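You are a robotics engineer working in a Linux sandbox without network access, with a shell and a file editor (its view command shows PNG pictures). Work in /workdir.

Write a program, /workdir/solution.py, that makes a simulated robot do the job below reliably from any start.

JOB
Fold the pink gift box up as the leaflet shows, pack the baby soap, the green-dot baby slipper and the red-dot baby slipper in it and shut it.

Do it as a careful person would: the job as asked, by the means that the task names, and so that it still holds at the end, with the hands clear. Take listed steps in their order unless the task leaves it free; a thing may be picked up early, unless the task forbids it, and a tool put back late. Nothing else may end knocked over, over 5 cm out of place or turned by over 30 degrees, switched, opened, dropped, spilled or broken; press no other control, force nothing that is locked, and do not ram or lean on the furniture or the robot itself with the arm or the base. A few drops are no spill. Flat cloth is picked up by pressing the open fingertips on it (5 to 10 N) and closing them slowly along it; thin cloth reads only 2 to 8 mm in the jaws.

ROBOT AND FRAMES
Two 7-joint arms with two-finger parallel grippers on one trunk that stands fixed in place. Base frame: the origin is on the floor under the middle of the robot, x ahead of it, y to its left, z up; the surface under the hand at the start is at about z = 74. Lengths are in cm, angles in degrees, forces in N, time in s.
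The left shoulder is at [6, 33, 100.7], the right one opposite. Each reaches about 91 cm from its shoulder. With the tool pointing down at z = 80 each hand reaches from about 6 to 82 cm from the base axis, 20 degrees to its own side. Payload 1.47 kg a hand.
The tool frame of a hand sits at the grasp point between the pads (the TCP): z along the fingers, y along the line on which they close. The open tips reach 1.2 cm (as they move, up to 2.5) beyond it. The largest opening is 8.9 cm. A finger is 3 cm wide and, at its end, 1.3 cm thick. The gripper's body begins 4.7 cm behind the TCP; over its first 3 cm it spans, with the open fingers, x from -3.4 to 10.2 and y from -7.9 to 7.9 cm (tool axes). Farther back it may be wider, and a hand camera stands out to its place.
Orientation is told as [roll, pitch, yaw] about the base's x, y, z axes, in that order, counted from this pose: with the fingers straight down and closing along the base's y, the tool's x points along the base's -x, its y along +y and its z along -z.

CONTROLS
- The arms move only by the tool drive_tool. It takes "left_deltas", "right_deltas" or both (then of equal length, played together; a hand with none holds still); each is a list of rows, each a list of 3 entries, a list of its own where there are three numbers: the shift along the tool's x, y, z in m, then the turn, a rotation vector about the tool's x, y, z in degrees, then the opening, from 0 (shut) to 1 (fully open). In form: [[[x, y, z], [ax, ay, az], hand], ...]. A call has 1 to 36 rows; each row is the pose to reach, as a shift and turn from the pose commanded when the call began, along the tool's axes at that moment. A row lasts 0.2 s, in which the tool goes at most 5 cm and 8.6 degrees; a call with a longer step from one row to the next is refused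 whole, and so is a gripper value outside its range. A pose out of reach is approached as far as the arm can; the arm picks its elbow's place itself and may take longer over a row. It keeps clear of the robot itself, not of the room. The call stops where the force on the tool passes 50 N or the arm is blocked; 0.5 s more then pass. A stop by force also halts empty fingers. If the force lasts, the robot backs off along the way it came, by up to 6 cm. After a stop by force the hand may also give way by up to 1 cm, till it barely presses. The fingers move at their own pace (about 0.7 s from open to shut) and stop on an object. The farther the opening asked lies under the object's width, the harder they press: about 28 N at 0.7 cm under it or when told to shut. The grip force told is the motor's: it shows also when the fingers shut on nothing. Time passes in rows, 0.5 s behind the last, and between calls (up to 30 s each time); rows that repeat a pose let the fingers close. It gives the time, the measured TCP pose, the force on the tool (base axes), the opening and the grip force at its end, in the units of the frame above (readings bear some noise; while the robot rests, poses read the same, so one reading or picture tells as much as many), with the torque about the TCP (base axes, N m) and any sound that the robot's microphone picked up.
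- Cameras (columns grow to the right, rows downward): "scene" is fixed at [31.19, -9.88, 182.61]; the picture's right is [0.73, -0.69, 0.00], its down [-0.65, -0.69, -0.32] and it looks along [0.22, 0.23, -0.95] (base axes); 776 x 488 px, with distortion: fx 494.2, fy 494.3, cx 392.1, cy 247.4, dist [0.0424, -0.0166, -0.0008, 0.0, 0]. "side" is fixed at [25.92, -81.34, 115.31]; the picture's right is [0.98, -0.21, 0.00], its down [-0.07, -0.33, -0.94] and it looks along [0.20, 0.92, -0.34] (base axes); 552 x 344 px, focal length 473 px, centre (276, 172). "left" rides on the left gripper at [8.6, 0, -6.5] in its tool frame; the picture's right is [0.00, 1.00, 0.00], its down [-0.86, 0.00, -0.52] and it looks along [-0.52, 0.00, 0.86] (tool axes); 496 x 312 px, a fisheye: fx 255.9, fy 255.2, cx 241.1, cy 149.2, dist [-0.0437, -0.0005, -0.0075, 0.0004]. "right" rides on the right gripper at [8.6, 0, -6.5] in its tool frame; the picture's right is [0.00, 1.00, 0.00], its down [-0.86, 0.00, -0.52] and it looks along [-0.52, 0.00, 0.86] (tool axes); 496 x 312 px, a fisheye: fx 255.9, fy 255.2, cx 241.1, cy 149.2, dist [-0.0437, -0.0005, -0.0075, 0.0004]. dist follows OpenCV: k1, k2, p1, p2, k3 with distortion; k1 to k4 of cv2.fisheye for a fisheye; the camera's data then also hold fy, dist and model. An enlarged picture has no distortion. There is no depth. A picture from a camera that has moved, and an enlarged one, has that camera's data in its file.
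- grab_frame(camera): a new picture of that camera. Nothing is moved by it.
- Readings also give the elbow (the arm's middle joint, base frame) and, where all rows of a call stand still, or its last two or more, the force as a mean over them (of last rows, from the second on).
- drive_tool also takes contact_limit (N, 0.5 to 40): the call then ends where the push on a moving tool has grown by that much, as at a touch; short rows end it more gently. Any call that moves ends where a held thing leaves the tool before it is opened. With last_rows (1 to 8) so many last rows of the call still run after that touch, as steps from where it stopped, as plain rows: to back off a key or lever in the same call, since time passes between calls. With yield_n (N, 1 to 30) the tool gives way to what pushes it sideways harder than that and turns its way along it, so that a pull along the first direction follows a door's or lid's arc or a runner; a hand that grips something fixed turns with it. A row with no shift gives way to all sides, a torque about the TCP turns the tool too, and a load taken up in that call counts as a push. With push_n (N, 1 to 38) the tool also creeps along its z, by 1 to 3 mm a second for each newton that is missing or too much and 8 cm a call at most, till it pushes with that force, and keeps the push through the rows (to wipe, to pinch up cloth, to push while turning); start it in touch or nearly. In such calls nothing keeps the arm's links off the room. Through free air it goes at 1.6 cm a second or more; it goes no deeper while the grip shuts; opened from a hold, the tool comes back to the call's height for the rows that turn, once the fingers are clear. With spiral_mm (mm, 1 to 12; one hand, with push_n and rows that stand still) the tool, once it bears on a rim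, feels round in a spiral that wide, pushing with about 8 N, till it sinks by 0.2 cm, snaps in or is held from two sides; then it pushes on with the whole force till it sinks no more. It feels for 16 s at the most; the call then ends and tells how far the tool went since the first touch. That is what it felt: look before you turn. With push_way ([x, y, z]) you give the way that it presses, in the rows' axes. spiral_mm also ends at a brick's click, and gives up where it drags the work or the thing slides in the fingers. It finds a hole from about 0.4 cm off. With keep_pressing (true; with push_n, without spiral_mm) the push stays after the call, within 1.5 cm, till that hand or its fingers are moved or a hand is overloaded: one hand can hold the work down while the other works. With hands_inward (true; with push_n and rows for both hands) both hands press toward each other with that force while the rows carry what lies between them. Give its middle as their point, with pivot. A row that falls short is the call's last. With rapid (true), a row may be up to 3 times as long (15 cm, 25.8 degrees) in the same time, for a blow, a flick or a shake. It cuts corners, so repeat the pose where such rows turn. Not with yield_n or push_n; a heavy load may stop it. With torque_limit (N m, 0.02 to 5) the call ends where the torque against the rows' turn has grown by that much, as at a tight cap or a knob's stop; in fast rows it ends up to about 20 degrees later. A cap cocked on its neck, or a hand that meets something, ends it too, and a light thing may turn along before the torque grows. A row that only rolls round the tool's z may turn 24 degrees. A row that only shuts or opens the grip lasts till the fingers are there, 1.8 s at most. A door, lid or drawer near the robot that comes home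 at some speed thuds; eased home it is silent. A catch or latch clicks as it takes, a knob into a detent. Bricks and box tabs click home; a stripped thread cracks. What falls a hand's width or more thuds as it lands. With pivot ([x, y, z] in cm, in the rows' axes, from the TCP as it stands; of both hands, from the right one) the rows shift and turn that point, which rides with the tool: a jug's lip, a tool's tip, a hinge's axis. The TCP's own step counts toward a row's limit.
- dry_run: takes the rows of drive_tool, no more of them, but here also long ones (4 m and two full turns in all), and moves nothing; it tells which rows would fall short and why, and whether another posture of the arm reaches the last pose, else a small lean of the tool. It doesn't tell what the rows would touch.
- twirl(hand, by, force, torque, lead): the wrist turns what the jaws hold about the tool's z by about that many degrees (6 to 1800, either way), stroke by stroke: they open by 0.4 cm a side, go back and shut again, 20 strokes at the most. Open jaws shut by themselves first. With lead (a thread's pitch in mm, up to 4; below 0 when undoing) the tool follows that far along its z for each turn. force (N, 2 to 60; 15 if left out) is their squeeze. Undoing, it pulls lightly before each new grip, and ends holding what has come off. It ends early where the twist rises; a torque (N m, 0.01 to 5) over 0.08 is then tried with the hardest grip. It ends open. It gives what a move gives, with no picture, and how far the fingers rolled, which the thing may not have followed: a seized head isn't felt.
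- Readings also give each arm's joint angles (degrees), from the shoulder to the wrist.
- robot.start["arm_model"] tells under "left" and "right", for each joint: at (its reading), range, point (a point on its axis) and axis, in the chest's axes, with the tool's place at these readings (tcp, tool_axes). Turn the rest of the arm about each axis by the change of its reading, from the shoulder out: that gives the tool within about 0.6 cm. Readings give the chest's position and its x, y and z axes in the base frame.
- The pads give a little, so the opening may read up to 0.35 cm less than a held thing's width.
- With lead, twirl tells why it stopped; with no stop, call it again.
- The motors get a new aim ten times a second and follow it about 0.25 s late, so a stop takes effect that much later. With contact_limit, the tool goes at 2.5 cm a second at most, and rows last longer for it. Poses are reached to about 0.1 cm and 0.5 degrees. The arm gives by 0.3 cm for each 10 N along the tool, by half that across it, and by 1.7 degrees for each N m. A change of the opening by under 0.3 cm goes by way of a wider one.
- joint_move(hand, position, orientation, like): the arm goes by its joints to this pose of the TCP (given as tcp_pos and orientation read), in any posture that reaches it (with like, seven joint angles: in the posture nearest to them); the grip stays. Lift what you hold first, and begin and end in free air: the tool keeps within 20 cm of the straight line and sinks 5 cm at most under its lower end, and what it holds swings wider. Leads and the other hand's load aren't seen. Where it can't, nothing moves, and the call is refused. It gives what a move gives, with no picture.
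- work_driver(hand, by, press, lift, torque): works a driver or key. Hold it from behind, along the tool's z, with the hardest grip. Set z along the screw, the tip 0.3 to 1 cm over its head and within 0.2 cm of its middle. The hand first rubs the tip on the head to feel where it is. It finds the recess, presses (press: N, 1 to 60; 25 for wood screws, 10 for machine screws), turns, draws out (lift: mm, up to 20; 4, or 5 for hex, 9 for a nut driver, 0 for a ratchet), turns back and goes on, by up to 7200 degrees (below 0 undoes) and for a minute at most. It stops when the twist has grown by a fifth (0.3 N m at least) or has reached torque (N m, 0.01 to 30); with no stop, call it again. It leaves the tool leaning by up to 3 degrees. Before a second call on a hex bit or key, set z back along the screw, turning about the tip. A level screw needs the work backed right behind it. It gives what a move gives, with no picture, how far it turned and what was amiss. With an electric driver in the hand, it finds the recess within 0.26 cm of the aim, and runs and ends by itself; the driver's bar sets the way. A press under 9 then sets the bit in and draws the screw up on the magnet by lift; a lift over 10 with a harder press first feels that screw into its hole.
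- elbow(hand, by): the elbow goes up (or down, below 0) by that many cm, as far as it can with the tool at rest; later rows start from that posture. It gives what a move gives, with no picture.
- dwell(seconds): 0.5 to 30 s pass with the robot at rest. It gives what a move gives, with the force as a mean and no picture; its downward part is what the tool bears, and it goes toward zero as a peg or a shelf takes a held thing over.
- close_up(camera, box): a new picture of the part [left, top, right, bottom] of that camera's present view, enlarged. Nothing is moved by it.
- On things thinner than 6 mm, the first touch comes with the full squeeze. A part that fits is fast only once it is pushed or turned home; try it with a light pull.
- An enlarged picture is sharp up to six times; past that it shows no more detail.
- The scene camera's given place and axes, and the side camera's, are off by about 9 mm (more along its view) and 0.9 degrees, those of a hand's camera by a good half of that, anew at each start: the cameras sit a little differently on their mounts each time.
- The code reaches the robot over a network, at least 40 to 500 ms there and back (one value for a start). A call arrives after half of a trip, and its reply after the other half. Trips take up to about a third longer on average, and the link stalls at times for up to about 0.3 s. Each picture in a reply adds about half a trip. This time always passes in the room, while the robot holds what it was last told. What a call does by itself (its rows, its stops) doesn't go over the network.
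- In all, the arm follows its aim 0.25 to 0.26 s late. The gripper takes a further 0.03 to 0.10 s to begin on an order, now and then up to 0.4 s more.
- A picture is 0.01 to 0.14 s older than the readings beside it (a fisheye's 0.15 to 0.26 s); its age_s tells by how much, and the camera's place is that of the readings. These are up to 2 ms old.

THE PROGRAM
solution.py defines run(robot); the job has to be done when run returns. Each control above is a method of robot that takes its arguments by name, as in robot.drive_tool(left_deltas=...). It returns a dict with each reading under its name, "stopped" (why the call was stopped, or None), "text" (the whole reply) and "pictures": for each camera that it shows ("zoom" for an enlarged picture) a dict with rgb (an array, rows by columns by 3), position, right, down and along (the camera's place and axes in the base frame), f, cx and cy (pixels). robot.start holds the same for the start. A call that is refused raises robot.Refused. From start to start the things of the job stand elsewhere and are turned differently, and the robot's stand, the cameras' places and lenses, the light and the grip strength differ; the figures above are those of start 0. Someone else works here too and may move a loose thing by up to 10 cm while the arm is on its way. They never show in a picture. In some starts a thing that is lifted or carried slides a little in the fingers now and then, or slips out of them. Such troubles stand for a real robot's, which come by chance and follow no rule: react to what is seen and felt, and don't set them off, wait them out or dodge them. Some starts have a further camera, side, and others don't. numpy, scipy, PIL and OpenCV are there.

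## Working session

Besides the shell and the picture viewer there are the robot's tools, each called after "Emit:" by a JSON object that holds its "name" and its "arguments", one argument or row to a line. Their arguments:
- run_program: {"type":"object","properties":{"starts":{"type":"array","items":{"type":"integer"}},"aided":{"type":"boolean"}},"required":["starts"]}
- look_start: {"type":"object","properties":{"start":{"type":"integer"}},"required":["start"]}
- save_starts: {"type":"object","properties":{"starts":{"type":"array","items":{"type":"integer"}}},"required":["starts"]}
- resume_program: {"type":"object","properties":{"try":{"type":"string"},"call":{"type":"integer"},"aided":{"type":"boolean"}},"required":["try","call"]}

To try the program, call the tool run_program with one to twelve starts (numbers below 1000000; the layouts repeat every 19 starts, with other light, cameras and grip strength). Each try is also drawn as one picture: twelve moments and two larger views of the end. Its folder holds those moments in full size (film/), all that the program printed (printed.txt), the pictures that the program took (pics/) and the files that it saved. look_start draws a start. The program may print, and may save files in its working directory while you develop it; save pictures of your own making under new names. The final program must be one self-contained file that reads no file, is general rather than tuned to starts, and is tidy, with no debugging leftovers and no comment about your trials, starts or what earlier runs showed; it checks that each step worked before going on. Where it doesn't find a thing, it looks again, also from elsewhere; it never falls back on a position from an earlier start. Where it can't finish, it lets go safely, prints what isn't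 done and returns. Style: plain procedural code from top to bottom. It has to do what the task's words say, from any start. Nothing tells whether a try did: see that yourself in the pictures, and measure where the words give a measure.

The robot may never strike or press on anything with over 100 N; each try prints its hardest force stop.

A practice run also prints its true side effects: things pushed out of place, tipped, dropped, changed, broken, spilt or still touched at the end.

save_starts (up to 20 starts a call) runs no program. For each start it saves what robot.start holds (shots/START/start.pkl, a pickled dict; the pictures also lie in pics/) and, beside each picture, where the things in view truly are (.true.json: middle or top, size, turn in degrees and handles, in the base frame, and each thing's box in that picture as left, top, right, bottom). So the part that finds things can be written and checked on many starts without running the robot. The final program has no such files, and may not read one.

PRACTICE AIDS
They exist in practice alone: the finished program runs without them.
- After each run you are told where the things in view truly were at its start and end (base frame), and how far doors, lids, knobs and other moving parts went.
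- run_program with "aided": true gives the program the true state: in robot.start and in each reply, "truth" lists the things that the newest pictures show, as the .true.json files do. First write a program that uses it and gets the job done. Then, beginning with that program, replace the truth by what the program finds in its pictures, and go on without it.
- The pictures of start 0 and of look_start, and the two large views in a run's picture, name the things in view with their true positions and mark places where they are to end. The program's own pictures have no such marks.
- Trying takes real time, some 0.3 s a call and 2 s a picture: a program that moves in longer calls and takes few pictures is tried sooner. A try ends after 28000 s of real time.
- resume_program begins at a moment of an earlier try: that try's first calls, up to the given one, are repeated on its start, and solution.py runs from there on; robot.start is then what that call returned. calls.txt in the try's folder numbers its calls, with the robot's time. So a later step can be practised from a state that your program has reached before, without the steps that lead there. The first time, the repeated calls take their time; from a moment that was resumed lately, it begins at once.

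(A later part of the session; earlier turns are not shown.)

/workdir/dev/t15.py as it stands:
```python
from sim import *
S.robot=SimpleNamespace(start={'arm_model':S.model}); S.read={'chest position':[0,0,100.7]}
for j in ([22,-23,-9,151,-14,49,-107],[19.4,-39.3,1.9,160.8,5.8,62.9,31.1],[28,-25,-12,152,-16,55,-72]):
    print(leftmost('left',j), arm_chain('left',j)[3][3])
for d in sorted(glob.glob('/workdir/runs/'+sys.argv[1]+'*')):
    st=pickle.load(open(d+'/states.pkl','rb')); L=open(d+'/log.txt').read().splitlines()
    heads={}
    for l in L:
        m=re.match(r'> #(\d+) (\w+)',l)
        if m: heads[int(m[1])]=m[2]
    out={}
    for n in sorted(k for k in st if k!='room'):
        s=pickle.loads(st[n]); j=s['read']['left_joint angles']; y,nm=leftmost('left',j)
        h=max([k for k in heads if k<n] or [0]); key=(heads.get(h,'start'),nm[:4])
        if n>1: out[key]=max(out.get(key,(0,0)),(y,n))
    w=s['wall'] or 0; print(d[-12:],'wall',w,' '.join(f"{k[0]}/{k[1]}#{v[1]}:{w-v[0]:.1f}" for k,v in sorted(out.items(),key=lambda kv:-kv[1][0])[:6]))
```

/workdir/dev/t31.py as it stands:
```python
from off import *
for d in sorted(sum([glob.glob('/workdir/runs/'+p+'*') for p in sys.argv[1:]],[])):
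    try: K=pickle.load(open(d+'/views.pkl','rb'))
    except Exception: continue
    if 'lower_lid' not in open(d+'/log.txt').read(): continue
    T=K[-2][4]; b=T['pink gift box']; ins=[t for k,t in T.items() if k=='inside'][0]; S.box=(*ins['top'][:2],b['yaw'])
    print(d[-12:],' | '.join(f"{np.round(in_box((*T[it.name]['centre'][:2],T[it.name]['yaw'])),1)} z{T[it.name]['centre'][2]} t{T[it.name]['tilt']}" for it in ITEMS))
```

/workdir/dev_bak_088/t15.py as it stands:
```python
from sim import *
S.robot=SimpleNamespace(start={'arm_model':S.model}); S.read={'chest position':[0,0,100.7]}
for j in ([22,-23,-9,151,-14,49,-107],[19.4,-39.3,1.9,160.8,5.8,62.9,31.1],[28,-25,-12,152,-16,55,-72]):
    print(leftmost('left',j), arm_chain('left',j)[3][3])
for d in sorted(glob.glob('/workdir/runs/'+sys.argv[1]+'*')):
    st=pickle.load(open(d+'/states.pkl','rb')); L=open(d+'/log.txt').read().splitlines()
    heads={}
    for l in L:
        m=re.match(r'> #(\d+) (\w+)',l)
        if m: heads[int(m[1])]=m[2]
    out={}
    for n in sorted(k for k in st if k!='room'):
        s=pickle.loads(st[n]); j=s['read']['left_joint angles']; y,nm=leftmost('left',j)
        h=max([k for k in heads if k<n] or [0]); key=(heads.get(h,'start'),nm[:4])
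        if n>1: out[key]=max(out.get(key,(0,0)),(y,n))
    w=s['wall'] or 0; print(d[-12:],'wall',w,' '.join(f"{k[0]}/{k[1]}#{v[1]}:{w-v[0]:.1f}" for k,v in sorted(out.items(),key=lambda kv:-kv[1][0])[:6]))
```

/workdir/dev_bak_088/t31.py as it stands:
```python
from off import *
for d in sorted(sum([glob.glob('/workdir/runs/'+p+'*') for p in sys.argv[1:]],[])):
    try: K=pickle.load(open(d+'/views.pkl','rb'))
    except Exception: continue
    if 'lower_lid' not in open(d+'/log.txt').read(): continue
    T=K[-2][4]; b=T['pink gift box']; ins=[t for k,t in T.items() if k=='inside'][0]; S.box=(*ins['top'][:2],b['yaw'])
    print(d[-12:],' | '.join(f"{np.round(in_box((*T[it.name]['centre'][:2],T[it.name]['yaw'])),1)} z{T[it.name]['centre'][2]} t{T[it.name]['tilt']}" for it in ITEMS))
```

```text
truly, at the end (base frame, cm): pink gift box middle [48.1, 1.7, 74.1], turned -88.0 degrees; baby soap middle [48.2, 2.1, 75.5], turned 1.0 degrees; pink gift box inside top [48.5, 1.7, 74.3], turned -88.0 degrees; green-dot baby slipper middle [48.2, 7.6, 75.9], turned -88.0 degrees; red-dot baby slipper middle [48.6, -3.7, 75.9], turned 92.0 degrees; pink gift box left wall top middle [47.7, 12.2, 80.2], turned to 92.1 degrees (shut 90.0, open 0.0); pink gift box right wall top middle [48.4, -8.8, 80.2], turned to 94.9 degrees (shut 90.0, open 0.0); pink gift box left outer wall middle [47.7, 12.6, 77.2], turned to 89.6 degrees (shut 90.0, open 0.0); pink gift box left front ear middle [44.2, 12.1, 77.1], turned to 89.5 degrees (shut 90.0, open 0.0); pink gift box left lid wing middle [47.7, 11.5, 77.8], turned to 89.0 degrees (shut 90.0, open 0.0); pink gift box left inner wall middle [47.7, 11.9, 77.2], turned to 87.2 degrees (shut 90.0, open 0.0); pink gift box right outer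 wall middle [48.5, -9.1, 77.2], turned to 89.6 degrees (shut 90.0, open 0.0); pink gift box right front ear middle [45.0, -8.9, 77.1], turned to 89.5 degrees (shut 90.0, open 0.0); pink gift box left back ear middle [51.0, 12.4, 77.0], turned to 89.6 degrees (shut 90.0, open 0.0); pink gift box right lid wing middle [48.4, -8.0, 77.8], turned to 88.0 degrees (shut 90.0, open 0.0); pink gift box right inner wall middle [48.4, -8.5, 77.2], turned to 85.4 degrees (shut 90.0, open 0.0)
truly, parts that move: pink gift box right back ear turns from 90 (shut) to 0 (open) degrees: 0 at the start, -27 to 139.6 on the way, 89.6 at the end; pink gift box right wall top turns from 90 (shut) to 0 (open) degrees: 0 at the start, 0 to 98.9 on the way, 94.9 at the end; pink gift box right inner wall turns from 90 (shut) to 0 (open) degrees: 0 at the start, 0 to 109 on the way, 85.4 at the end; pink gift box right outer wall turns from 90 (shut) to 0 (open) degrees: 0 at the start, 0 to 90.4 on the way, 89.6 at the end; pink gift box right lid wing turns from 90 (shut) to 0 (open) degrees: 0 at the start, 0 to 140 on the way, 88 at the end; pink gift box right front ear turns from 90 (shut) to 0 (open) degrees: -0 at the start, -17.8 to 142.4 on the way, 89.5 at the end; pink gift box back wall turns from 90 (shut) to 0 (open) degrees: -0 at the start, -0 to 147.4 on the way, 91.3 at the end; pink gift box lid turns from 90 (shut) to 0 (open) degrees: -0 at the start, -2.9 to 91 on the way, 90.9 at the end
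The box is folded, packed and shut.

start 188: the program ran to its end; ended at 900 s after 400 calls; force stops 0; side effects: none; picture: runs/088_start188/film.png
truly, at the start (base frame, cm): pink gift box middle [32.0, 5.4, 74.1], turned -106.0 degrees; baby soap middle [46.8, 47.9, 75.2], turned 76.0 degrees; pink gift box inside top [32.3, 5.3, 74.3], turned -106.0 degrees; green-dot baby slipper middle [51.1, 33.3, 75.6], turned -53.0 degrees; red-dot baby slipper middle [40.9, -23.2, 75.6], turned 56.0 degrees; pink gift box lid middle [49.5, 0.4, 74.1], turned to -0.0 degrees (shut 90.0, open 0.0); pink gift box right lid wing middle [46.3, -11.2, 74.1], turned to 0.0 degrees (shut 90.0, open 0.0); pink gift box back wall middle [40.8, 2.8, 74.1], turned to -0.0 degrees (shut 90.0, open 0.0); pink gift box right back ear middle [37.1, -9.8, 74.1], turned to 0.0 degrees (shut 90.0, open 0.0); pink gift box tuck flap middle [57.9, -2.0, 74.1], turned to -0.0 degrees (shut 90.0, open 0.0); pink gift box left lid wing middle [52.9, 11.8, 74.1], turned to 0.0 degrees (shut 90.0, open 0.0); pink gift box right outer wall middle [28.2, -8.0, 74.1], turned to 0.0 degrees (shut 90.0, open 0.0); pink gift box left back ear middle [44.3, 15.6, 74.1], turned to 0.0 degrees (shut 90.0, open 0.0); pink gift box right wall top middle [27.2, -11.3, 74.1], turned to 0.0 degrees (shut 90.0, open 0.0); pink gift box left inner wall middle [37.6, 25.2, 74.1], turned to 0.0 degrees (shut 90.0, open 0.0); pink gift box right inner wall middle [26.3, -14.5, 74.1], turned to 0.0 degrees (shut 90.0, open 0.0)
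truly, at the end (base frame, cm): pink gift box middle [48.7, 11.0, 74.1], turned -88.0 degrees; baby soap middle [48.9, 11.1, 75.5], turned 2.0 degrees; pink gift box inside top [49.1, 11.0, 74.3], turned -88.0 degrees; green-dot baby slipper middle [48.8, 16.7, 75.9], turned 92.0 degrees; red-dot baby slipper middle [49.2, 5.4, 75.9], turned 90.0 degrees; pink gift box left wall top middle [48.3, 21.5, 80.2], turned to 91.8 degrees (shut 90.0, open 0.0); pink gift box right wall top middle [49.0, 0.5, 80.3], turned to 87.2 degrees (shut 90.0, open 0.0); pink gift box left outer wall middle [48.3, 21.8, 77.2], turned to 89.6 degrees (shut 90.0, open 0.0); pink gift box left front ear middle [44.9, 21.4, 77.1], turned to 89.5 degrees (shut 90.0, open 0.0); pink gift box left lid wing middle [48.4, 20.7, 77.8], turned to 89.0 degrees (shut 90.0, open 0.0); pink gift box left inner wall middle [48.3, 21.1, 77.2], turned to 87.5 degrees (shut 90.0, open 0.0); pink gift box left back ear middle [51.7, 21.6, 77.0], turned to 89.6 degrees (shut 90.0, open 0.0); pink gift box right outer wall middle [49.0, 0.1, 77.2], turned to 89.6 degrees (shut 90.0, open 0.0); pink gift box right front ear middle [45.6, 0.4, 77.1], turned to 89.5 degrees (shut 90.0, open 0.0); pink gift box right lid wing middle [49.0, 1.2, 77.8], turned to 89.0 degrees (shut 90.0, open 0.0); pink gift box right inner wall middle [49.0, 0.8, 77.3], turned to 92.1 degrees (shut 90.0, open 0.0)
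truly, parts that move: pink gift box lid turns from 90 (shut) to 0 (open) degrees: -0 at the start, -2.1 to 91 on the way, 90.9 at the end; pink gift box right lid wing turns from 90 (shut) to 0 (open) degrees: 0 at the start, -0.2 to 144.3 on the way, 89 at the end; pink gift box back wall turns from 90 (shut) to 0 (open) degrees: -0 at the start, -0 to 146.9 on the way, 91.3 at the end; pink gift box right back ear turns from 90 (shut) to 0 (open) degrees: 0 at the start, -25.4 to 140.1 on the way, 89.6 at the end; pink gift box tuck flap turns from 90 (shut) to 0 (open) degrees: -0 at the start, -0 to 113.1 on the way, 88.6 at the end; pink gift box left lid wing turns from 90 (shut) to 0 (open) degrees: 0 at the start, -0.5 to 148.2 on the way, 89 at the end; pink gift box right outer wall turns from 90 (shut) to 0 (open) degrees: 0 at the start, 0 to 90.4 on the way, 89.6 at the end; pink gift box left back ear turns from 90 (shut) to 0 (open) degrees: 0 at the start, -25.4 to 140.5 on the way, 89.6 at the end
The box is folded, packed and shut.

start 153: the program ran to its end; ended at 912 s after 412 calls; force stops 0; side effects: none; picture: runs/088_start153/film.png
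truly, at the start (base frame, cm): pink gift box middle [45.7, -9.4, 74.1], turned 5.0 degrees; baby soap middle [52.4, 27.1, 75.2], turned 67.0 degrees; pink gift box inside top [45.7, -9.0, 74.3], turned 5.0 degrees; green-dot baby slipper middle [26.1, 21.5, 75.6], turned 121.0 degrees; red-dot baby slipper middle [37.4, -32.0, 75.6], turned 85.0 degrees; pink gift box front wall middle [46.5, -18.5, 74.1], turned to 0.0 degrees (shut 90.0, open 0.0); pink gift box left front ear middle [33.3, -19.5, 74.1], turned to -0.0 degrees (shut 90.0, open 0.0); pink gift box left outer wall middle [31.9, -10.5, 74.1], turned to 0.0 degrees (shut 90.0, open 0.0); pink gift box left wall top middle [28.5, -10.8, 74.1], turned to 0.0 degrees (shut 90.0, open 0.0); pink gift box right front ear middle [59.6, -17.3, 74.1], turned to -0.0 degrees (shut 90.0, open 0.0); pink gift box tuck flap middle [43.5, 17.5, 74.1], turned to -0.0 degrees (shut 90.0, open 0.0); pink gift box back wall middle [44.9, -0.2, 74.1], turned to -0.0 degrees (shut 90.0, open 0.0); pink gift box left inner wall middle [25.2, -11.1, 74.1], turned to 0.0 degrees (shut 90.0, open 0.0); pink gift box right outer wall middle [59.6, -8.2, 74.1], turned to 0.0 degrees (shut 90.0, open 0.0); pink gift box left back ear middle [31.8, -1.4, 74.1], turned to 0.0 degrees (shut 90.0, open 0.0); pink gift box lid middle [44.2, 8.8, 74.1], turned to -0.0 degrees (shut 90.0, open 0.0)
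truly, at the end (base frame, cm): pink gift box middle [47.7, 3.0, 74.1], turned -86.0 degrees; baby soap middle [47.4, 3.0, 75.5], turned 3.0 degrees; pink gift box inside top [48.1, 3.0, 74.3], turned -86.0 degrees; green-dot baby slipper middle [47.7, 8.7, 75.9], turned -86.0 degrees; red-dot baby slipper middle [48.4, -2.5, 75.9], turned -87.0 degrees; pink gift box left wall top middle [47.1, 13.5, 80.3], turned to 86.1 degrees (shut 90.0, open 0.0); pink gift box left outer wall middle [47.0, 13.8, 77.2], turned to 89.6 degrees (shut 90.0, open 0.0); pink gift box right wall top middle [48.4, -7.5, 80.2], turned to 94.9 degrees (shut 90.0, open 0.0); pink gift box left front ear middle [43.6, 13.3, 77.1], turned to 89.5 degrees (shut 90.0, open 0.0); pink gift box left lid wing middle [47.1, 12.7, 77.8], turned to 89.0 degrees (shut 90.0, open 0.0); pink gift box left inner wall middle [47.1, 13.1, 77.3], turned to 93.2 degrees (shut 90.0, open 0.0); pink gift box left back ear middle [50.4, 13.7, 77.0], turned to 89.6 degrees (shut 90.0, open 0.0); pink gift box right front ear middle [44.9, -7.7, 77.1], turned to 89.5 degrees (shut 90.0, open 0.0); pink gift box right outer wall middle [48.4, -7.9, 77.2], turned to 89.6 degrees (shut 90.0, open 0.0); pink gift box right lid wing middle [48.3, -6.8, 77.8], turned to 87.9 degrees (shut 90.0, open 0.0); pink gift box right inner wall middle [48.4, -7.2, 77.2], turned to 85.4 degrees (shut 90.0, open 0.0)
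truly, parts that move: pink gift box front wall turns from 90 (shut) to 0 (open) degrees: 0 at the start, -3.6 to 144.1 on the way, 89.1 at the end; pink gift box left front ear turns from 90 (shut) to 0 (open) degrees: -0 at the start, -17.3 to 144.9 on the way, 89.5 at the end; pink gift box left outer wall turns from 90 (shut) to 0 (open) degrees: 0 at the start, -1.9 to 90.4 on the way, 89.6 at the end; pink gift box left wall top turns from 90 (shut) to 0 (open) degrees: 0 at the start, -0.9 to 93.2 on the way, 86.1 at the end; pink gift box right front ear turns from 90 (shut) to 0 (open) degrees: -0 at the start, -17.3 to 142.8 on the way, 89.5 at the end; pink gift box tuck flap turns from 90 (shut) to 0 (open) degrees: -0 at the start, -0.1 to 115 on the way, 88.6 at the end; pink gift box back wall turns from 90 (shut) to 0 (open) degrees: -0 at the start, -0 to 147.1 on the way, 91.3 at the end; pink gift box left inner wall turns from 90 (shut) to 0 (open) degrees: 0 at the start, -0.6 to 108.3 on the way, 93.2 at the end
The box is folded, packed and shut.

start 136: the program ran to its end; ended at 919 s after 427 calls; force stops 0; side effects: none; picture: runs/088_start136/film.png
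truly, at the start (base frame, cm): pink gift box middle [51.9, -2.0, 74.1], turned 124.0 degrees; baby soap middle [72.6, 30.2, 75.2], turned 13.0 degrees; pink gift box inside top [51.6, -2.2, 74.3], turned 124.0 degrees; green-dot baby slipper middle [55.2, 37.7, 75.6], turned 163.0 degrees; red-dot baby slipper middle [52.5, -24.6, 75.6], turned 83.0 degrees; pink gift box right inner wall middle [40.3, 15.0, 74.1], turned to 0.0 degrees (shut 90.0, open 0.0); pink gift box back wall middle [44.3, -7.2, 74.1], turned to -0.0 degrees (shut 90.0, open 0.0); pink gift box lid middle [36.8, -12.3, 74.1], turned to -0.0 degrees (shut 90.0, open 0.0); pink gift box right wall top middle [42.1, 12.3, 74.1], turned to 0.0 degrees (shut 90.0, open 0.0); pink gift box left lid wing middle [43.5, -22.2, 74.1], turned to 0.0 degrees (shut 90.0, open 0.0); pink gift box left back ear middle [51.9, -18.0, 74.1], turned to 0.0 degrees (shut 90.0, open 0.0); pink gift box right front ear middle [51.9, 14.1, 74.1], turned to -0.0 degrees (shut 90.0, open 0.0); pink gift box right outer wall middle [44.0, 9.5, 74.1], turned to 0.0 degrees (shut 90.0, open 0.0); pink gift box tuck flap middle [29.7, -17.2, 74.1], turned to -0.0 degrees (shut 90.0, open 0.0); pink gift box left outer wall middle [59.7, -13.5, 74.1], turned to 0.0 degrees (shut 90.0, open 0.0); pink gift box left wall top middle [61.7, -16.3, 74.1], turned to 0.0 degrees (shut 90.0, open 0.0)
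truly, at the end (base frame, cm): pink gift box middle [48.9, 10.9, 74.1], turned -91.0 degrees; baby soap middle [49.4, 11.1, 75.5], turned 178.0 degrees; pink gift box inside top [49.3, 10.9, 74.3], turned -91.0 degrees; green-dot baby slipper middle [49.3, 17.0, 75.9], turned 89.0 degrees; red-dot baby slipper middle [49.0, 5.6, 75.9], turned -91.0 degrees; pink gift box left wall top middle [49.1, 21.4, 80.3], turned to 90.0 degrees (shut 90.0, open 0.0); pink gift box right wall top middle [48.6, 0.3, 80.3], turned to 88.0 degrees (shut 90.0, open 0.0); pink gift box left outer wall middle [49.1, 21.7, 77.2], turned to 89.5 degrees (shut 90.0, open 0.0); pink gift box left front ear middle [45.6, 21.5, 77.1], turned to 89.5 degrees (shut 90.0, open 0.0); pink gift box left lid wing middle [49.1, 20.6, 77.8], turned to 89.0 degrees (shut 90.0, open 0.0); pink gift box left inner wall middle [49.1, 21.0, 77.2], turned to 89.4 degrees (shut 90.0, open 0.0); pink gift box right outer wall middle [48.6, 0.0, 77.2], turned to 89.6 degrees (shut 90.0, open 0.0); pink gift box right front ear middle [45.2, 0.4, 77.1], turned to 89.5 degrees (shut 90.0, open 0.0); pink gift box right lid wing middle [48.6, 1.1, 77.8], turned to 89.0 degrees (shut 90.0, open 0.0); pink gift box right inner wall middle [48.6, 0.7, 77.3], turned to 91.3 degrees (shut 90.0, open 0.0); pink gift box left back ear middle [52.4, 21.3, 77.0], turned to 89.6 degrees (shut 90.0, open 0.0)
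truly, parts that move: pink gift box right inner wall turns from 90 (shut) to 0 (open) degrees: 0 at the start, 0 to 108.5 on the way, 91.3 at the end; pink gift box back wall turns from 90 (shut) to 0 (open) degrees: -0 at the start, -0.1 to 146.9 on the way, 91.3 at the end; pink gift box lid turns from 90 (shut) to 0 (open) degrees: -0 at the start, -2 to 91 on the way, 90.9 at the end; pink gift box right wall top turns from 90 (shut) to 0 (open) degrees: 0 at the start, 0 to 98.8 on the way, 88 at the end; pink gift box left lid wing turns from 90 (shut) to 0 (open) degrees: 0 at the start, -0.4 to 150.6 on the way, 89 at the end; pink gift box left back ear turns from 90 (shut) to 0 (open) degrees: 0 at the start, -25.5 to 141.2 on the way, 89.6 at the end; pink gift box right front ear turns from 90 (shut) to 0 (open) degrees: -0 at the start, -17.6 to 144.3 on the way, 89.5 at the end; pink gift box right outer wall turns from 90 (shut) to 0 (open) degrees: 0 at the start, 0 to 90.4 on the way, 89.6 at the end
The box is folded, packed and shut.

start 182: the program ran to its end; ended at 925 s after 385 calls; force stops 0; side effects: none; picture: runs/088_start182/film.png
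truly, at the start (base frame, cm): pink gift box middle [43.2, 9.0, 74.1], turned -98.0 degrees; baby soap middle [54.8, 37.0, 75.2], turned 115.0 degrees; pink gift box inside top [43.6, 9.0, 74.3], turned -98.0 degrees; green-dot baby slipper middle [35.1, 43.3, 75.6], turned 17.0 degrees; red-dot baby slipper middle [40.5, -25.1, 75.6], turned -81.0 degrees; pink gift box left inner wall middle [46.1, 29.5, 74.1], turned to 0.0 degrees (shut 90.0, open 0.0); pink gift box left wall top middle [45.6, 26.2, 74.1], turned to 0.0 degrees (shut 90.0, open 0.0); pink gift box left outer wall middle [45.1, 22.8, 74.1], turned to 0.0 degrees (shut 90.0, open 0.0); pink gift box left front ear middle [36.1, 23.4, 74.1], turned to -0.0 degrees (shut 90.0, open 0.0); pink gift box right back ear middle [50.3, -5.3, 74.1], turned to 0.0 degrees (shut 90.0, open 0.0); pink gift box right outer wall middle [41.2, -4.7, 74.1], turned to 0.0 degrees (shut 90.0, open 0.0); pink gift box right wall top middle [40.8, -8.1, 74.1], turned to 0.0 degrees (shut 90.0, open 0.0); pink gift box left back ear middle [54.0, 20.9, 74.1], turned to 0.0 degrees (shut 90.0, open 0.0); pink gift box back wall middle [52.3, 7.8, 74.1], turned to -0.0 degrees (shut 90.0, open 0.0); pink gift box right inner wall middle [40.3, -11.4, 74.1], turned to 0.0 degrees (shut 90.0, open 0.0); pink gift box right front ear middle [32.4, -2.8, 74.1], turned to -0.0 degrees (shut 90.0, open 0.0)
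truly, at the end (base frame, cm): pink gift box middle [48.3, 10.9, 74.1], turned -88.0 degrees; baby soap middle [48.4, 11.3, 75.5], turned -178.0 degrees; pink gift box inside top [48.7, 11.0, 74.3], turned -88.0 degrees; green-dot baby slipper middle [48.4, 16.8, 75.9], turned 92.0 degrees; red-dot baby slipper middle [48.9, 5.4, 75.9], turned 90.0 degrees; pink gift box left wall top middle [47.8, 21.4, 80.2], turned to 91.7 degrees (shut 90.0, open 0.0); pink gift box right wall top middle [48.7, 0.4, 80.2], turned to 94.9 degrees (shut 90.0, open 0.0); pink gift box left outer wall middle [47.8, 21.8, 77.2], turned to 89.6 degrees (shut 90.0, open 0.0); pink gift box left lid wing middle [47.9, 20.7, 77.8], turned to 89.0 degrees (shut 90.0, open 0.0); pink gift box left front ear middle [44.4, 21.3, 77.1], turned to 89.5 degrees (shut 90.0, open 0.0); pink gift box left inner wall middle [47.9, 21.1, 77.2], turned to 87.6 degrees (shut 90.0, open 0.0); pink gift box left back ear middle [51.2, 21.6, 77.0], turned to 89.6 degrees (shut 90.0, open 0.0); pink gift box right outer wall middle [48.8, 0.1, 77.2], turned to 89.6 degrees (shut 90.0, open 0.0); pink gift box right front ear middle [45.3, 0.3, 77.1], turned to 89.5 degrees (shut 90.0, open 0.0); pink gift box right lid wing middle [48.7, 1.2, 77.8], turned to 87.9 degrees (shut 90.0, open 0.0); pink gift box right inner wall middle [48.7, 0.8, 77.2], turned to 85.5 degrees (shut 90.0, open 0.0)
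truly, parts that move: pink gift box left inner wall turns from 90 (shut) to 0 (open) degrees: 0 at the start, -0.6 to 104.7 on the way, 87.6 at the end; pink gift box left wall top turns from 90 (shut) to 0 (open) degrees: 0 at the start, -0.9 to 98.7 on the way, 91.7 at the end; pink gift box left outer wall turns from 90 (shut) to 0 (open) degrees: 0 at the start, -2.2 to 90.4 on the way, 89.6 at the end; pink gift box left front ear turns from 90 (shut) to 0 (open) degrees: -0 at the start, -14.1 to 144.4 on the way, 89.5 at the end; pink gift box right back ear turns from 90 (shut) to 0 (open) degrees: 0 at the start, -25.7 to 140.3 on the way, 89.5 at the end; pink gift box right outer wall turns from 90 (shut) to 0 (open) degrees: 0 at the start, 0 to 90.4 on the way, 89.6 at the end; pink gift box right wall top turns from 90 (shut) to 0 (open) degrees: 0 at the start, -0.2 to 97.1 on the way, 94.9 at the end; pink gift box left back ear turns from 90 (shut) to 0 (open) degrees: 0 at the start, -25.7 to 142.6 on the way, 89.6 at the end
The box is folded, packed and shut.

start 189: the program ran to its end; ended at 1140 s after 453 calls; force stops 0; side effects: none; picture: runs/088_start189/film.png
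truly, at the start (base frame, cm): pink gift box middle [41.9, 11.7, 74.1], turned -77.0 degrees; baby soap middle [59.7, 35.9, 75.2], turned -25.0 degrees; pink gift box inside top [42.3, 11.8, 74.3], turned -77.0 degrees; green-dot baby slipper middle [47.3, 39.6, 75.6], turned -163.0 degrees; red-dot baby slipper middle [40.7, -23.5, 75.6], turned -109.0 degrees; pink gift box right back ear middle [53.8, 0.9, 74.1], turned to 0.0 degrees (shut 90.0, open 0.0); pink gift box right outer wall middle [45.1, -1.8, 74.1], turned to 0.0 degrees (shut 90.0, open 0.0); pink gift box right wall top middle [45.8, -5.1, 74.1], turned to 0.0 degrees (shut 90.0, open 0.0); pink gift box right inner wall middle [46.6, -8.4, 74.1], turned to 0.0 degrees (shut 90.0, open 0.0); pink gift box right lid wing middle [62.5, 4.3, 74.1], turned to 0.0 degrees (shut 90.0, open 0.0); pink gift box right front ear middle [36.1, -3.2, 74.1], turned to -0.0 degrees (shut 90.0, open 0.0); pink gift box back wall middle [50.9, 13.8, 74.1], turned to -0.0 degrees (shut 90.0, open 0.0); pink gift box lid middle [59.7, 15.9, 74.1], turned to -0.0 degrees (shut 90.0, open 0.0); pink gift box front wall middle [33.0, 9.6, 74.1], turned to 0.0 degrees (shut 90.0, open 0.0); pink gift box left wall top middle [38.0, 28.5, 74.1], turned to 0.0 degrees (shut 90.0, open 0.0); pink gift box left outer wall middle [38.7, 25.3, 74.1], turned to 0.0 degrees (shut 90.0, open 0.0)
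truly, at the end (base frame, cm): pink gift box middle [49.0, 11.1, 74.1], turned -87.0 degrees; baby soap middle [49.1, 11.3, 75.5], turned -177.0 degrees; pink gift box inside top [49.4, 11.1, 74.3], turned -87.0 degrees; green-dot baby slipper middle [49.0, 17.2, 75.9], turned 92.0 degrees; red-dot baby slipper middle [49.6, 5.6, 75.9], turned 91.0 degrees; pink gift box left wall top middle [48.4, 21.6, 80.2], turned to 92.6 degrees (shut 90.0, open 0.0); pink gift box right wall top middle [49.6, 0.6, 80.2], turned to 93.8 degrees (shut 90.0, open 0.0); pink gift box left outer wall middle [48.4, 21.9, 77.2], turned to 89.6 degrees (shut 90.0, open 0.0); pink gift box left front ear middle [44.9, 21.4, 77.1], turned to 89.5 degrees (shut 90.0, open 0.0); pink gift box left lid wing middle [48.4, 20.8, 77.8], turned to 89.0 degrees (shut 90.0, open 0.0); pink gift box left inner wall middle [48.4, 21.2, 77.2], turned to 86.8 degrees (shut 90.0, open 0.0); pink gift box right front ear middle [46.1, 0.4, 77.1], turned to 89.5 degrees (shut 90.0, open 0.0); pink gift box right outer wall middle [49.6, 0.3, 77.2], turned to 89.6 degrees (shut 90.0, open 0.0); pink gift box left back ear middle [51.7, 21.8, 77.0], turned to 89.6 degrees (shut 90.0, open 0.0); pink gift box right lid wing middle [49.5, 1.4, 77.8], turned to 89.0 degrees (shut 90.0, open 0.0); pink gift box right inner wall middle [49.5, 1.0, 77.2], turned to 85.5 degrees (shut 90.0, open 0.0)
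truly, parts that move: pink gift box right back ear turns from 90 (shut) to 0 (open) degrees: 0 at the start, -25.2 to 140.6 on the way, 89.6 at the end; pink gift box right outer wall turns from 90 (shut) to 0 (open) degrees: 0 at the start, 0 to 90.4 on the way, 89.6 at the end; pink gift box right wall top turns from 90 (shut) to 0 (open) degrees: 0 at the start, -0.2 to 98.6 on the way, 93.8 at the end; pink gift box right inner wall turns from 90 (shut) to 0 (open) degrees: 0 at the start, 0 to 108.8 on the way, 85.5 at the end; pink gift box right lid wing turns from 90 (shut) to 0 (open) degrees: 0 at the start, 0 to 140.5 on the way, 89 at the end; pink gift box right front ear turns from 90 (shut) to 0 (open) degrees: -0 at the start, -18.6 to 142.4 on the way, 89.5 at the end; pink gift box back wall turns from 90 (shut) to 0 (open) degrees: -0 at the start, -0 to 146.8 on the way, 91.3 at the end; pink gift box lid turns from 90 (shut) to 0 (open) degrees: -0 at the start, -2.4 to 91 on the way, 90.9 at the end
The box is folded, packed and shut.

start 179: the program ran to its end; ended at 902 s after 421 calls; force stops 0; side effects: none; picture: runs/088_start179/film.png
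truly, at the start (base frame, cm): pink gift box middle [48.5, -4.7, 74.1], turned -174.0 degrees; baby soap middle [49.2, 13.7, 75.2], turned -133.0 degrees; pink gift box inside top [48.5, -5.1, 74.3], turned -174.0 degrees; green-dot baby slipper middle [49.1, 33.4, 75.6], turned -64.0 degrees; red-dot baby slipper middle [31.7, -34.3, 75.6], turned -93.0 degrees; pink gift box back wall middle [49.4, -13.8, 74.1], turned to -0.0 degrees (shut 90.0, open 0.0); pink gift box lid middle [50.3, -22.8, 74.1], turned to -0.0 degrees (shut 90.0, open 0.0); pink gift box right lid wing middle [38.5, -24.2, 74.1], turned to 0.0 degrees (shut 90.0, open 0.0); pink gift box right back ear middle [36.2, -15.1, 74.1], turned to 0.0 degrees (shut 90.0, open 0.0); pink gift box tuck flap middle [51.2, -31.5, 74.1], turned to -0.0 degrees (shut 90.0, open 0.0); pink gift box left lid wing middle [62.2, -21.7, 74.1], turned to 0.0 degrees (shut 90.0, open 0.0); pink gift box right outer wall middle [34.6, -6.1, 74.1], turned to 0.0 degrees (shut 90.0, open 0.0); pink gift box left back ear middle [62.6, -12.3, 74.1], turned to 0.0 degrees (shut 90.0, open 0.0); pink gift box right wall top middle [31.3, -6.5, 74.1], turned to 0.0 degrees (shut 90.0, open 0.0); pink gift box front wall middle [47.5, 4.5, 74.1], turned to 0.0 degrees (shut 90.0, open 0.0); pink gift box left outer wall middle [62.3, -3.2, 74.1], turned to 0.0 degrees (shut 90.0, open 0.0)
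truly, at the end (base frame, cm): pink gift box middle [47.9, 1.6, 74.1], turned -86.0 degrees; baby soap middle [48.1, 1.8, 75.5], turned -176.0 degrees; pink gift box inside top [48.3, 1.6, 74.3], turned -86.0 degrees; green-dot baby slipper middle [47.7, 7.3, 75.9], turned 94.0 degrees; red-dot baby slipper middle [48.6, -3.9, 75.9], turned 95.0 degrees; pink gift box left wall top middle [47.1, 12.0, 80.2], turned to 93.0 degrees (shut 90.0, open 0.0); pink gift box right wall top middle [48.7, -8.9, 80.3], turned to 89.9 degrees (shut 90.0, open 0.0); pink gift box left outer wall middle [47.0, 12.4, 77.2], turned to 89.6 degrees (shut 90.0, open 0.0); pink gift box left front ear middle [43.6, 11.8, 77.1], turned to 89.5 degrees (shut 90.0, open 0.0); pink gift box left lid wing middle [47.1, 11.3, 77.8], turned to 89.0 degrees (shut 90.0, open 0.0); pink gift box left inner wall middle [47.1, 11.7, 77.2], turned to 86.4 degrees (shut 90.0, open 0.0); pink gift box left back ear middle [50.4, 12.3, 77.0], turned to 89.6 degrees (shut 90.0, open 0.0); pink gift box right front ear middle [45.2, -9.2, 77.1], turned to 89.5 degrees (shut 90.0, open 0.0); pink gift box right outer wall middle [48.7, -9.3, 77.2], turned to 89.5 degrees (shut 90.0, open 0.0); pink gift box right lid wing middle [48.6, -8.2, 77.8], turned to 89.0 degrees (shut 90.0, open 0.0); pink gift box right inner wall middle [48.6, -8.6, 77.3], turned to 89.5 degrees (shut 90.0, open 0.0)
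truly, parts that move: pink gift box back wall turns from 90 (shut) to 0 (open) degrees: -0 at the start, -0 to 146.8 on the way, 91.3 at the end; pink gift box lid turns from 90 (shut) to 0 (open) degrees: -0 at the start, -0 to 91 on the way, 90.9 at the end; pink gift box right lid wing turns from 90 (shut) to 0 (open) degrees: 0 at the start, -0.3 to 142.3 on the way, 89 at the end; pink gift box right back ear turns from 90 (shut) to 0 (open) degrees: 0 at the start, -25.4 to 140.6 on the way, 89.5 at the end; pink gift box tuck flap turns from 90 (shut) to 0 (open) degrees: -0 at the start, -0 to 113.8 on the way, 88.6 at the end; pink gift box left lid wing turns from 90 (shut) to 0 (open) degrees: 0 at the start, -1 to 148.4 on the way, 89 at the end; pink gift box right outer wall turns from 90 (shut) to 0 (open) degrees: 0 at the start, -1.7 to 90.4 on the way, 89.5 at the end; pink gift box left back ear turns from 90 (shut) to 0 (open) degrees: 0 at the start, -25.4 to 141.3 on the way, 89.6 at the end
The box is folded, packed and shut.
```

```bash
cd /workdir/dev; python3 t27.py 088 | sed 's/ T([^)]*)//g' | cut -c1-150; python3 t15.py 088 | tail -12 | cut -c1-130; grep -h PRINT ../runs/088*/log.txt | cut -c1-110 | sort | uniq -c | sort -rn; grep -h "out of reach" ../runs/088*/log.txt | cut -c1-120 | head; python3 t31.py 088 | cut -c1-120
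```

```text
136 1  (10.42,1.92|-0,-2,8 w0.94) (10.41,1.81|6,-5,23) (10.38,1.74|3,-2,27) *2 back=90 front=86 Rinner=91 Rtop=88
136 -1  (10.51,1.81|2,1,9 w0.91) (10.51,1.68|1,-8,33) *2 back=90 front=86 Linner=89 Ltop=90
153 1  (10.42,1.78|2,-2,9 w0.96) (10.44,1.38|2,-5,20) *2 back=85 front=84 Rinner=95 Rtop=84
153 -1  (10.45,1.82|2,-1,9 w0.92) (10.44,1.55|4,-5,22) *2 back=85 front=85 Linner=93 Ltop=86
171 1  (10.43,1.84|-1,-0,7 w0.96) (10.39,1.77|4,-6,22) *2 back=88 front=86 Rinner=93 Rtop=86
171 -1  (10.59,1.80|0,-1,8 w0.92) (10.57,1.48|3,-4,22) *2 back=88 front=86 Linner=89 Ltop=90
173 1  (10.50,1.78|2,-2,9 w0.97) (10.48,1.66|5,-6,23) *2 back=88 front=84 Rinner=91 Rtop=89
173 -1  (10.59,1.80|1,0,6 w0.93) (10.57,1.71|4,-6,23) *2 back=87 front=86 Linner=86 Ltop=94
177 1  (10.41,1.83|1,-1,6 w0.97) (10.40,1.81|6,-4,22) (10.44,1.74|2,-2,25) (10.41,1.55|2,-2,30) *2 back=89 front=86 Rinner=87 Rtop=92
177 -1  (10.51,1.78|-0,-0,5 w0.93) (10.49,1.69|2,-6,25) *2 back=89 front=86 Linner=87 Ltop=92
179 1  (10.46,1.90|-1,-1,8 w0.95) (10.45,1.74|3,-4,22) *2 back=86 front=86 Rinner=89 Rtop=90
179 -1  (10.50,1.87|2,-0,5 w0.97) (10.48,1.68|5,-6,22) *2 back=85 front=86 Linner=86 Ltop=93
180 1  (10.49,1.89|1,-2,9 w0.91) (10.48,1.76|5,-6,22) *2 back=89 front=86 Rinner=88 Rtop=91
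180 -1  (10.46,1.92|-0,-0,10 w0.94) (10.42,1.82|5,-7,27) (10.42,1.76|1,-3,34) *2 back=88 front=86 Linner=90 Ltop=90
182 1  (10.43,1.86|2,-1,8 w0.94) (10.43,1.72|4,-3,17) *2 back=87 front=86 Rinner=90 Rtop=89
182 -1  (10.40,1.72|-0,-5,15 w0.91) (10.39,1.39|4,-9,29) *2 back=87 front=86 Linner=87 Ltop=92
185 1  (10.55,1.82|2,-1,8 w0.93) (10.51,1.68|5,-7,25) *2 back=86 front=86 Rinner=88 Rtop=91
185 -1  (10.44,1.84|0,0,8 w0.93) (10.42,1.73|7,-8,28) *2 back=85 front=86 Linner=90 Ltop=89
186 1  (10.52,1.90|0,-1,8 w0.93) (10.52,1.76|4,-5,24) *2 back=89 front=86 Rinner=86 Rtop=94
186 -1  (10.53,1.85|3,-2,11 w0.92) (10.53,1.75|5,-6,25) *2 back=89 front=86 Linner=87 Ltop=92
188 1  (10.45,1.76|-2,1,5 w0.92) (10.38,1.68|4,-6,21) (10.37,1.61|1,-1,25) *2 back=89 front=86 Rinner=92 Rtop=87
188 -1  (10.42,1.78|2,-3,11 w0.92) (10.43,1.66|2,-10,34) *2 back=89 front=86 Linner=87 Ltop=92
189 1  (10.45,1.75|-2,1,4 w0.95) (10.44,1.58|3,-5,20) *2 back=88 front=84 Rinner=92 Rtop=88
189 -1  (10.48,1.79|-0,-1,6 w0.98) (10.51,1.51|0,-5,22) *2 
088_start136 wall 59.0 crease/w7to#398:4.8 leave_lid/neck#392:5.1 pick/neck#321:7.8 pick/elbo#294:8.5 crease/neck#165:8.7 survey/n
088_start153 wall 49.5 survey/elbo#3:1.1 lower_lid/elbo#407:2.2 look_into_box/elbo#321:3.0 leave_lid/elbo#242:3.5 crease/elbo#383:
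088_start171 wall 54.0 pick/neck#47:3.9 survey/neck#51:3.9 crease/w7to#388:5.0 leave_lid/neck#246:5.5 crease/elbo#385:7.3 look_int
088_start173 wall 54.0 pick/neck#271:3.5 survey/elbo#3:3.7 crease/w7to#348:4.9 leave_lid/neck#203:5.1 pick/elbo#244:6.2 crease/nec
088_start177 wall 59.0 pick/neck#48:4.4 crease/w7to#390:4.9 survey/elbo#4:5.6 leave_lid/neck#384:5.7 survey/neck#66:5.7 pick/elbo#
088_start179 wall 49.0 lower_lid/elbo#416:0.3 pick/neck#310:1.6 survey/elbo#3:2.1 leave_lid/elbo#246:3.1 crease/elbo#162:3.1 pick/
088_start180 wall 54.0 survey/elbo#3:4.8 pick/elbo#249:5.5 pick/neck#274:5.7 crease/w7to#351:6.1 leave_lid/neck#209:6.5 lower_lid/
088_start182 wall 59.0 pick/cam#274:3.2 crease/w7to#355:5.3 leave_lid/neck#213:5.9 pick/neck#34:6.5 survey/neck#38:6.7 survey/elbo
088_start185 wall 49.0 survey/elbo#3:0.8 lower_lid/elbo#378:1.5 pick/neck#276:2.6 leave_lid/elbo#212:3.0 crease/elbo#124:3.1 look_
088_start186 wall 49.5 survey/elbo#3:1.3 pick/neck#38:3.0 pick/elbo#280:3.1 survey/neck#65:3.1 lower_lid/elbo#407:3.1 leave_lid/el
088_start188 wall 59.0 pick/neck#263:2.4 crease/w7to#371:5.0 leave_lid/neck#226:6.0 survey/neck#50:7.0 survey/knuc#3:8.0 crease/ne
088_start189 wall 59.0 pick/neck#347:4.5 crease/w7to#424:4.8 survey/elbo#4:4.9 survey/neck#52:4.9 leave_lid/neck#418:5.9 crease/ne
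     12 PRINT The box is folded, packed and shut.
  !! #1 left hand out of reach, approached as far as the arm can row 1
  !! #1 left hand out of reach, approached as far as the arm can row 1
  !! #1 left hand out of reach, approached as far as the arm can row 1
088_start136 [ -0.2   0.1 -91. ] z75.5 t0 | [  -5.9    0.  -180. ] z75.9 t0 | [ 5.2 -0.2  0. ] z75.9 t0
088_start153 [ 0.1 -0.7 91. ] z75.5 t0 | [-5.6 -0.2  0. ] z75.9 t0 | [5.4 0.  0. ] z75.9 t0
088_start171 [-0.1 -0.7 90. ] z75.5 t0 | [-5.3 -0.  -2. ] z75.9 t0 | [  5.2  -0.1 179. ] z75.9 t0
088_start173 [ -0.2  -0.3 -90. ] z75.5 t0 | [-5.4 -0.1 -3. ] z75.9 t0 | [  5.8  -0.1 179. ] z75.9 t0
088_start177 [  0.4  -0.5 -90. ] z75.5 t0 | [ -5.5  -0.1 179. ] z75.9 t0 | [   5.4   -0.1 -180. ] z75.9 t0
088_start179 [ -0.1  -0.1 -91. ] z75.5 t0 | [ -5.5  -0.1 179. ] z75.9 t0 | [   5.4   -0.1 -180. ] z75.9 t0
088_start180 [  0.1  -0.6 -90. ] z75.5 t0 | [-5.4 -0.1 -1. ] z75.9 t0 | [ 5.3 -0.2  0. ] z75.9 t0
088_start182 [ -0.3  -0.4 -90. ] z75.5 t0 | [  -5.7   -0.  -180. ] z75.9 t0 | [  5.4   0.  179. ] z75.9 t0
088_start185 [-0.2 -0.6 90. ] z75.5 t0 | [-5.5 -0.  -1. ] z75.9 t0 | [   5.9   -0.  -180. ] z75.9 t0
088_start186 [-0.3 -0.4 90. ] z75.5 t0 | [-5.7 -0.2 -1. ] z75.9 t0 | [   5.4   -0.1 -180. ] z75.9 t0
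088_start188 [-0.1 -0.2 89. ] z75.5 t0 | [  -5.5   -0.  -180. ] z75.9 t0 | [  5.4  -0.1 178. ] z75.9 t0
088_start189 [ -0.2  -0.3 -90. ] z75.5 t0 | [ -5.9  -0.1 179. ] z75.9 t0 | [  5.4   0.  178. ] z75.9 t0
```

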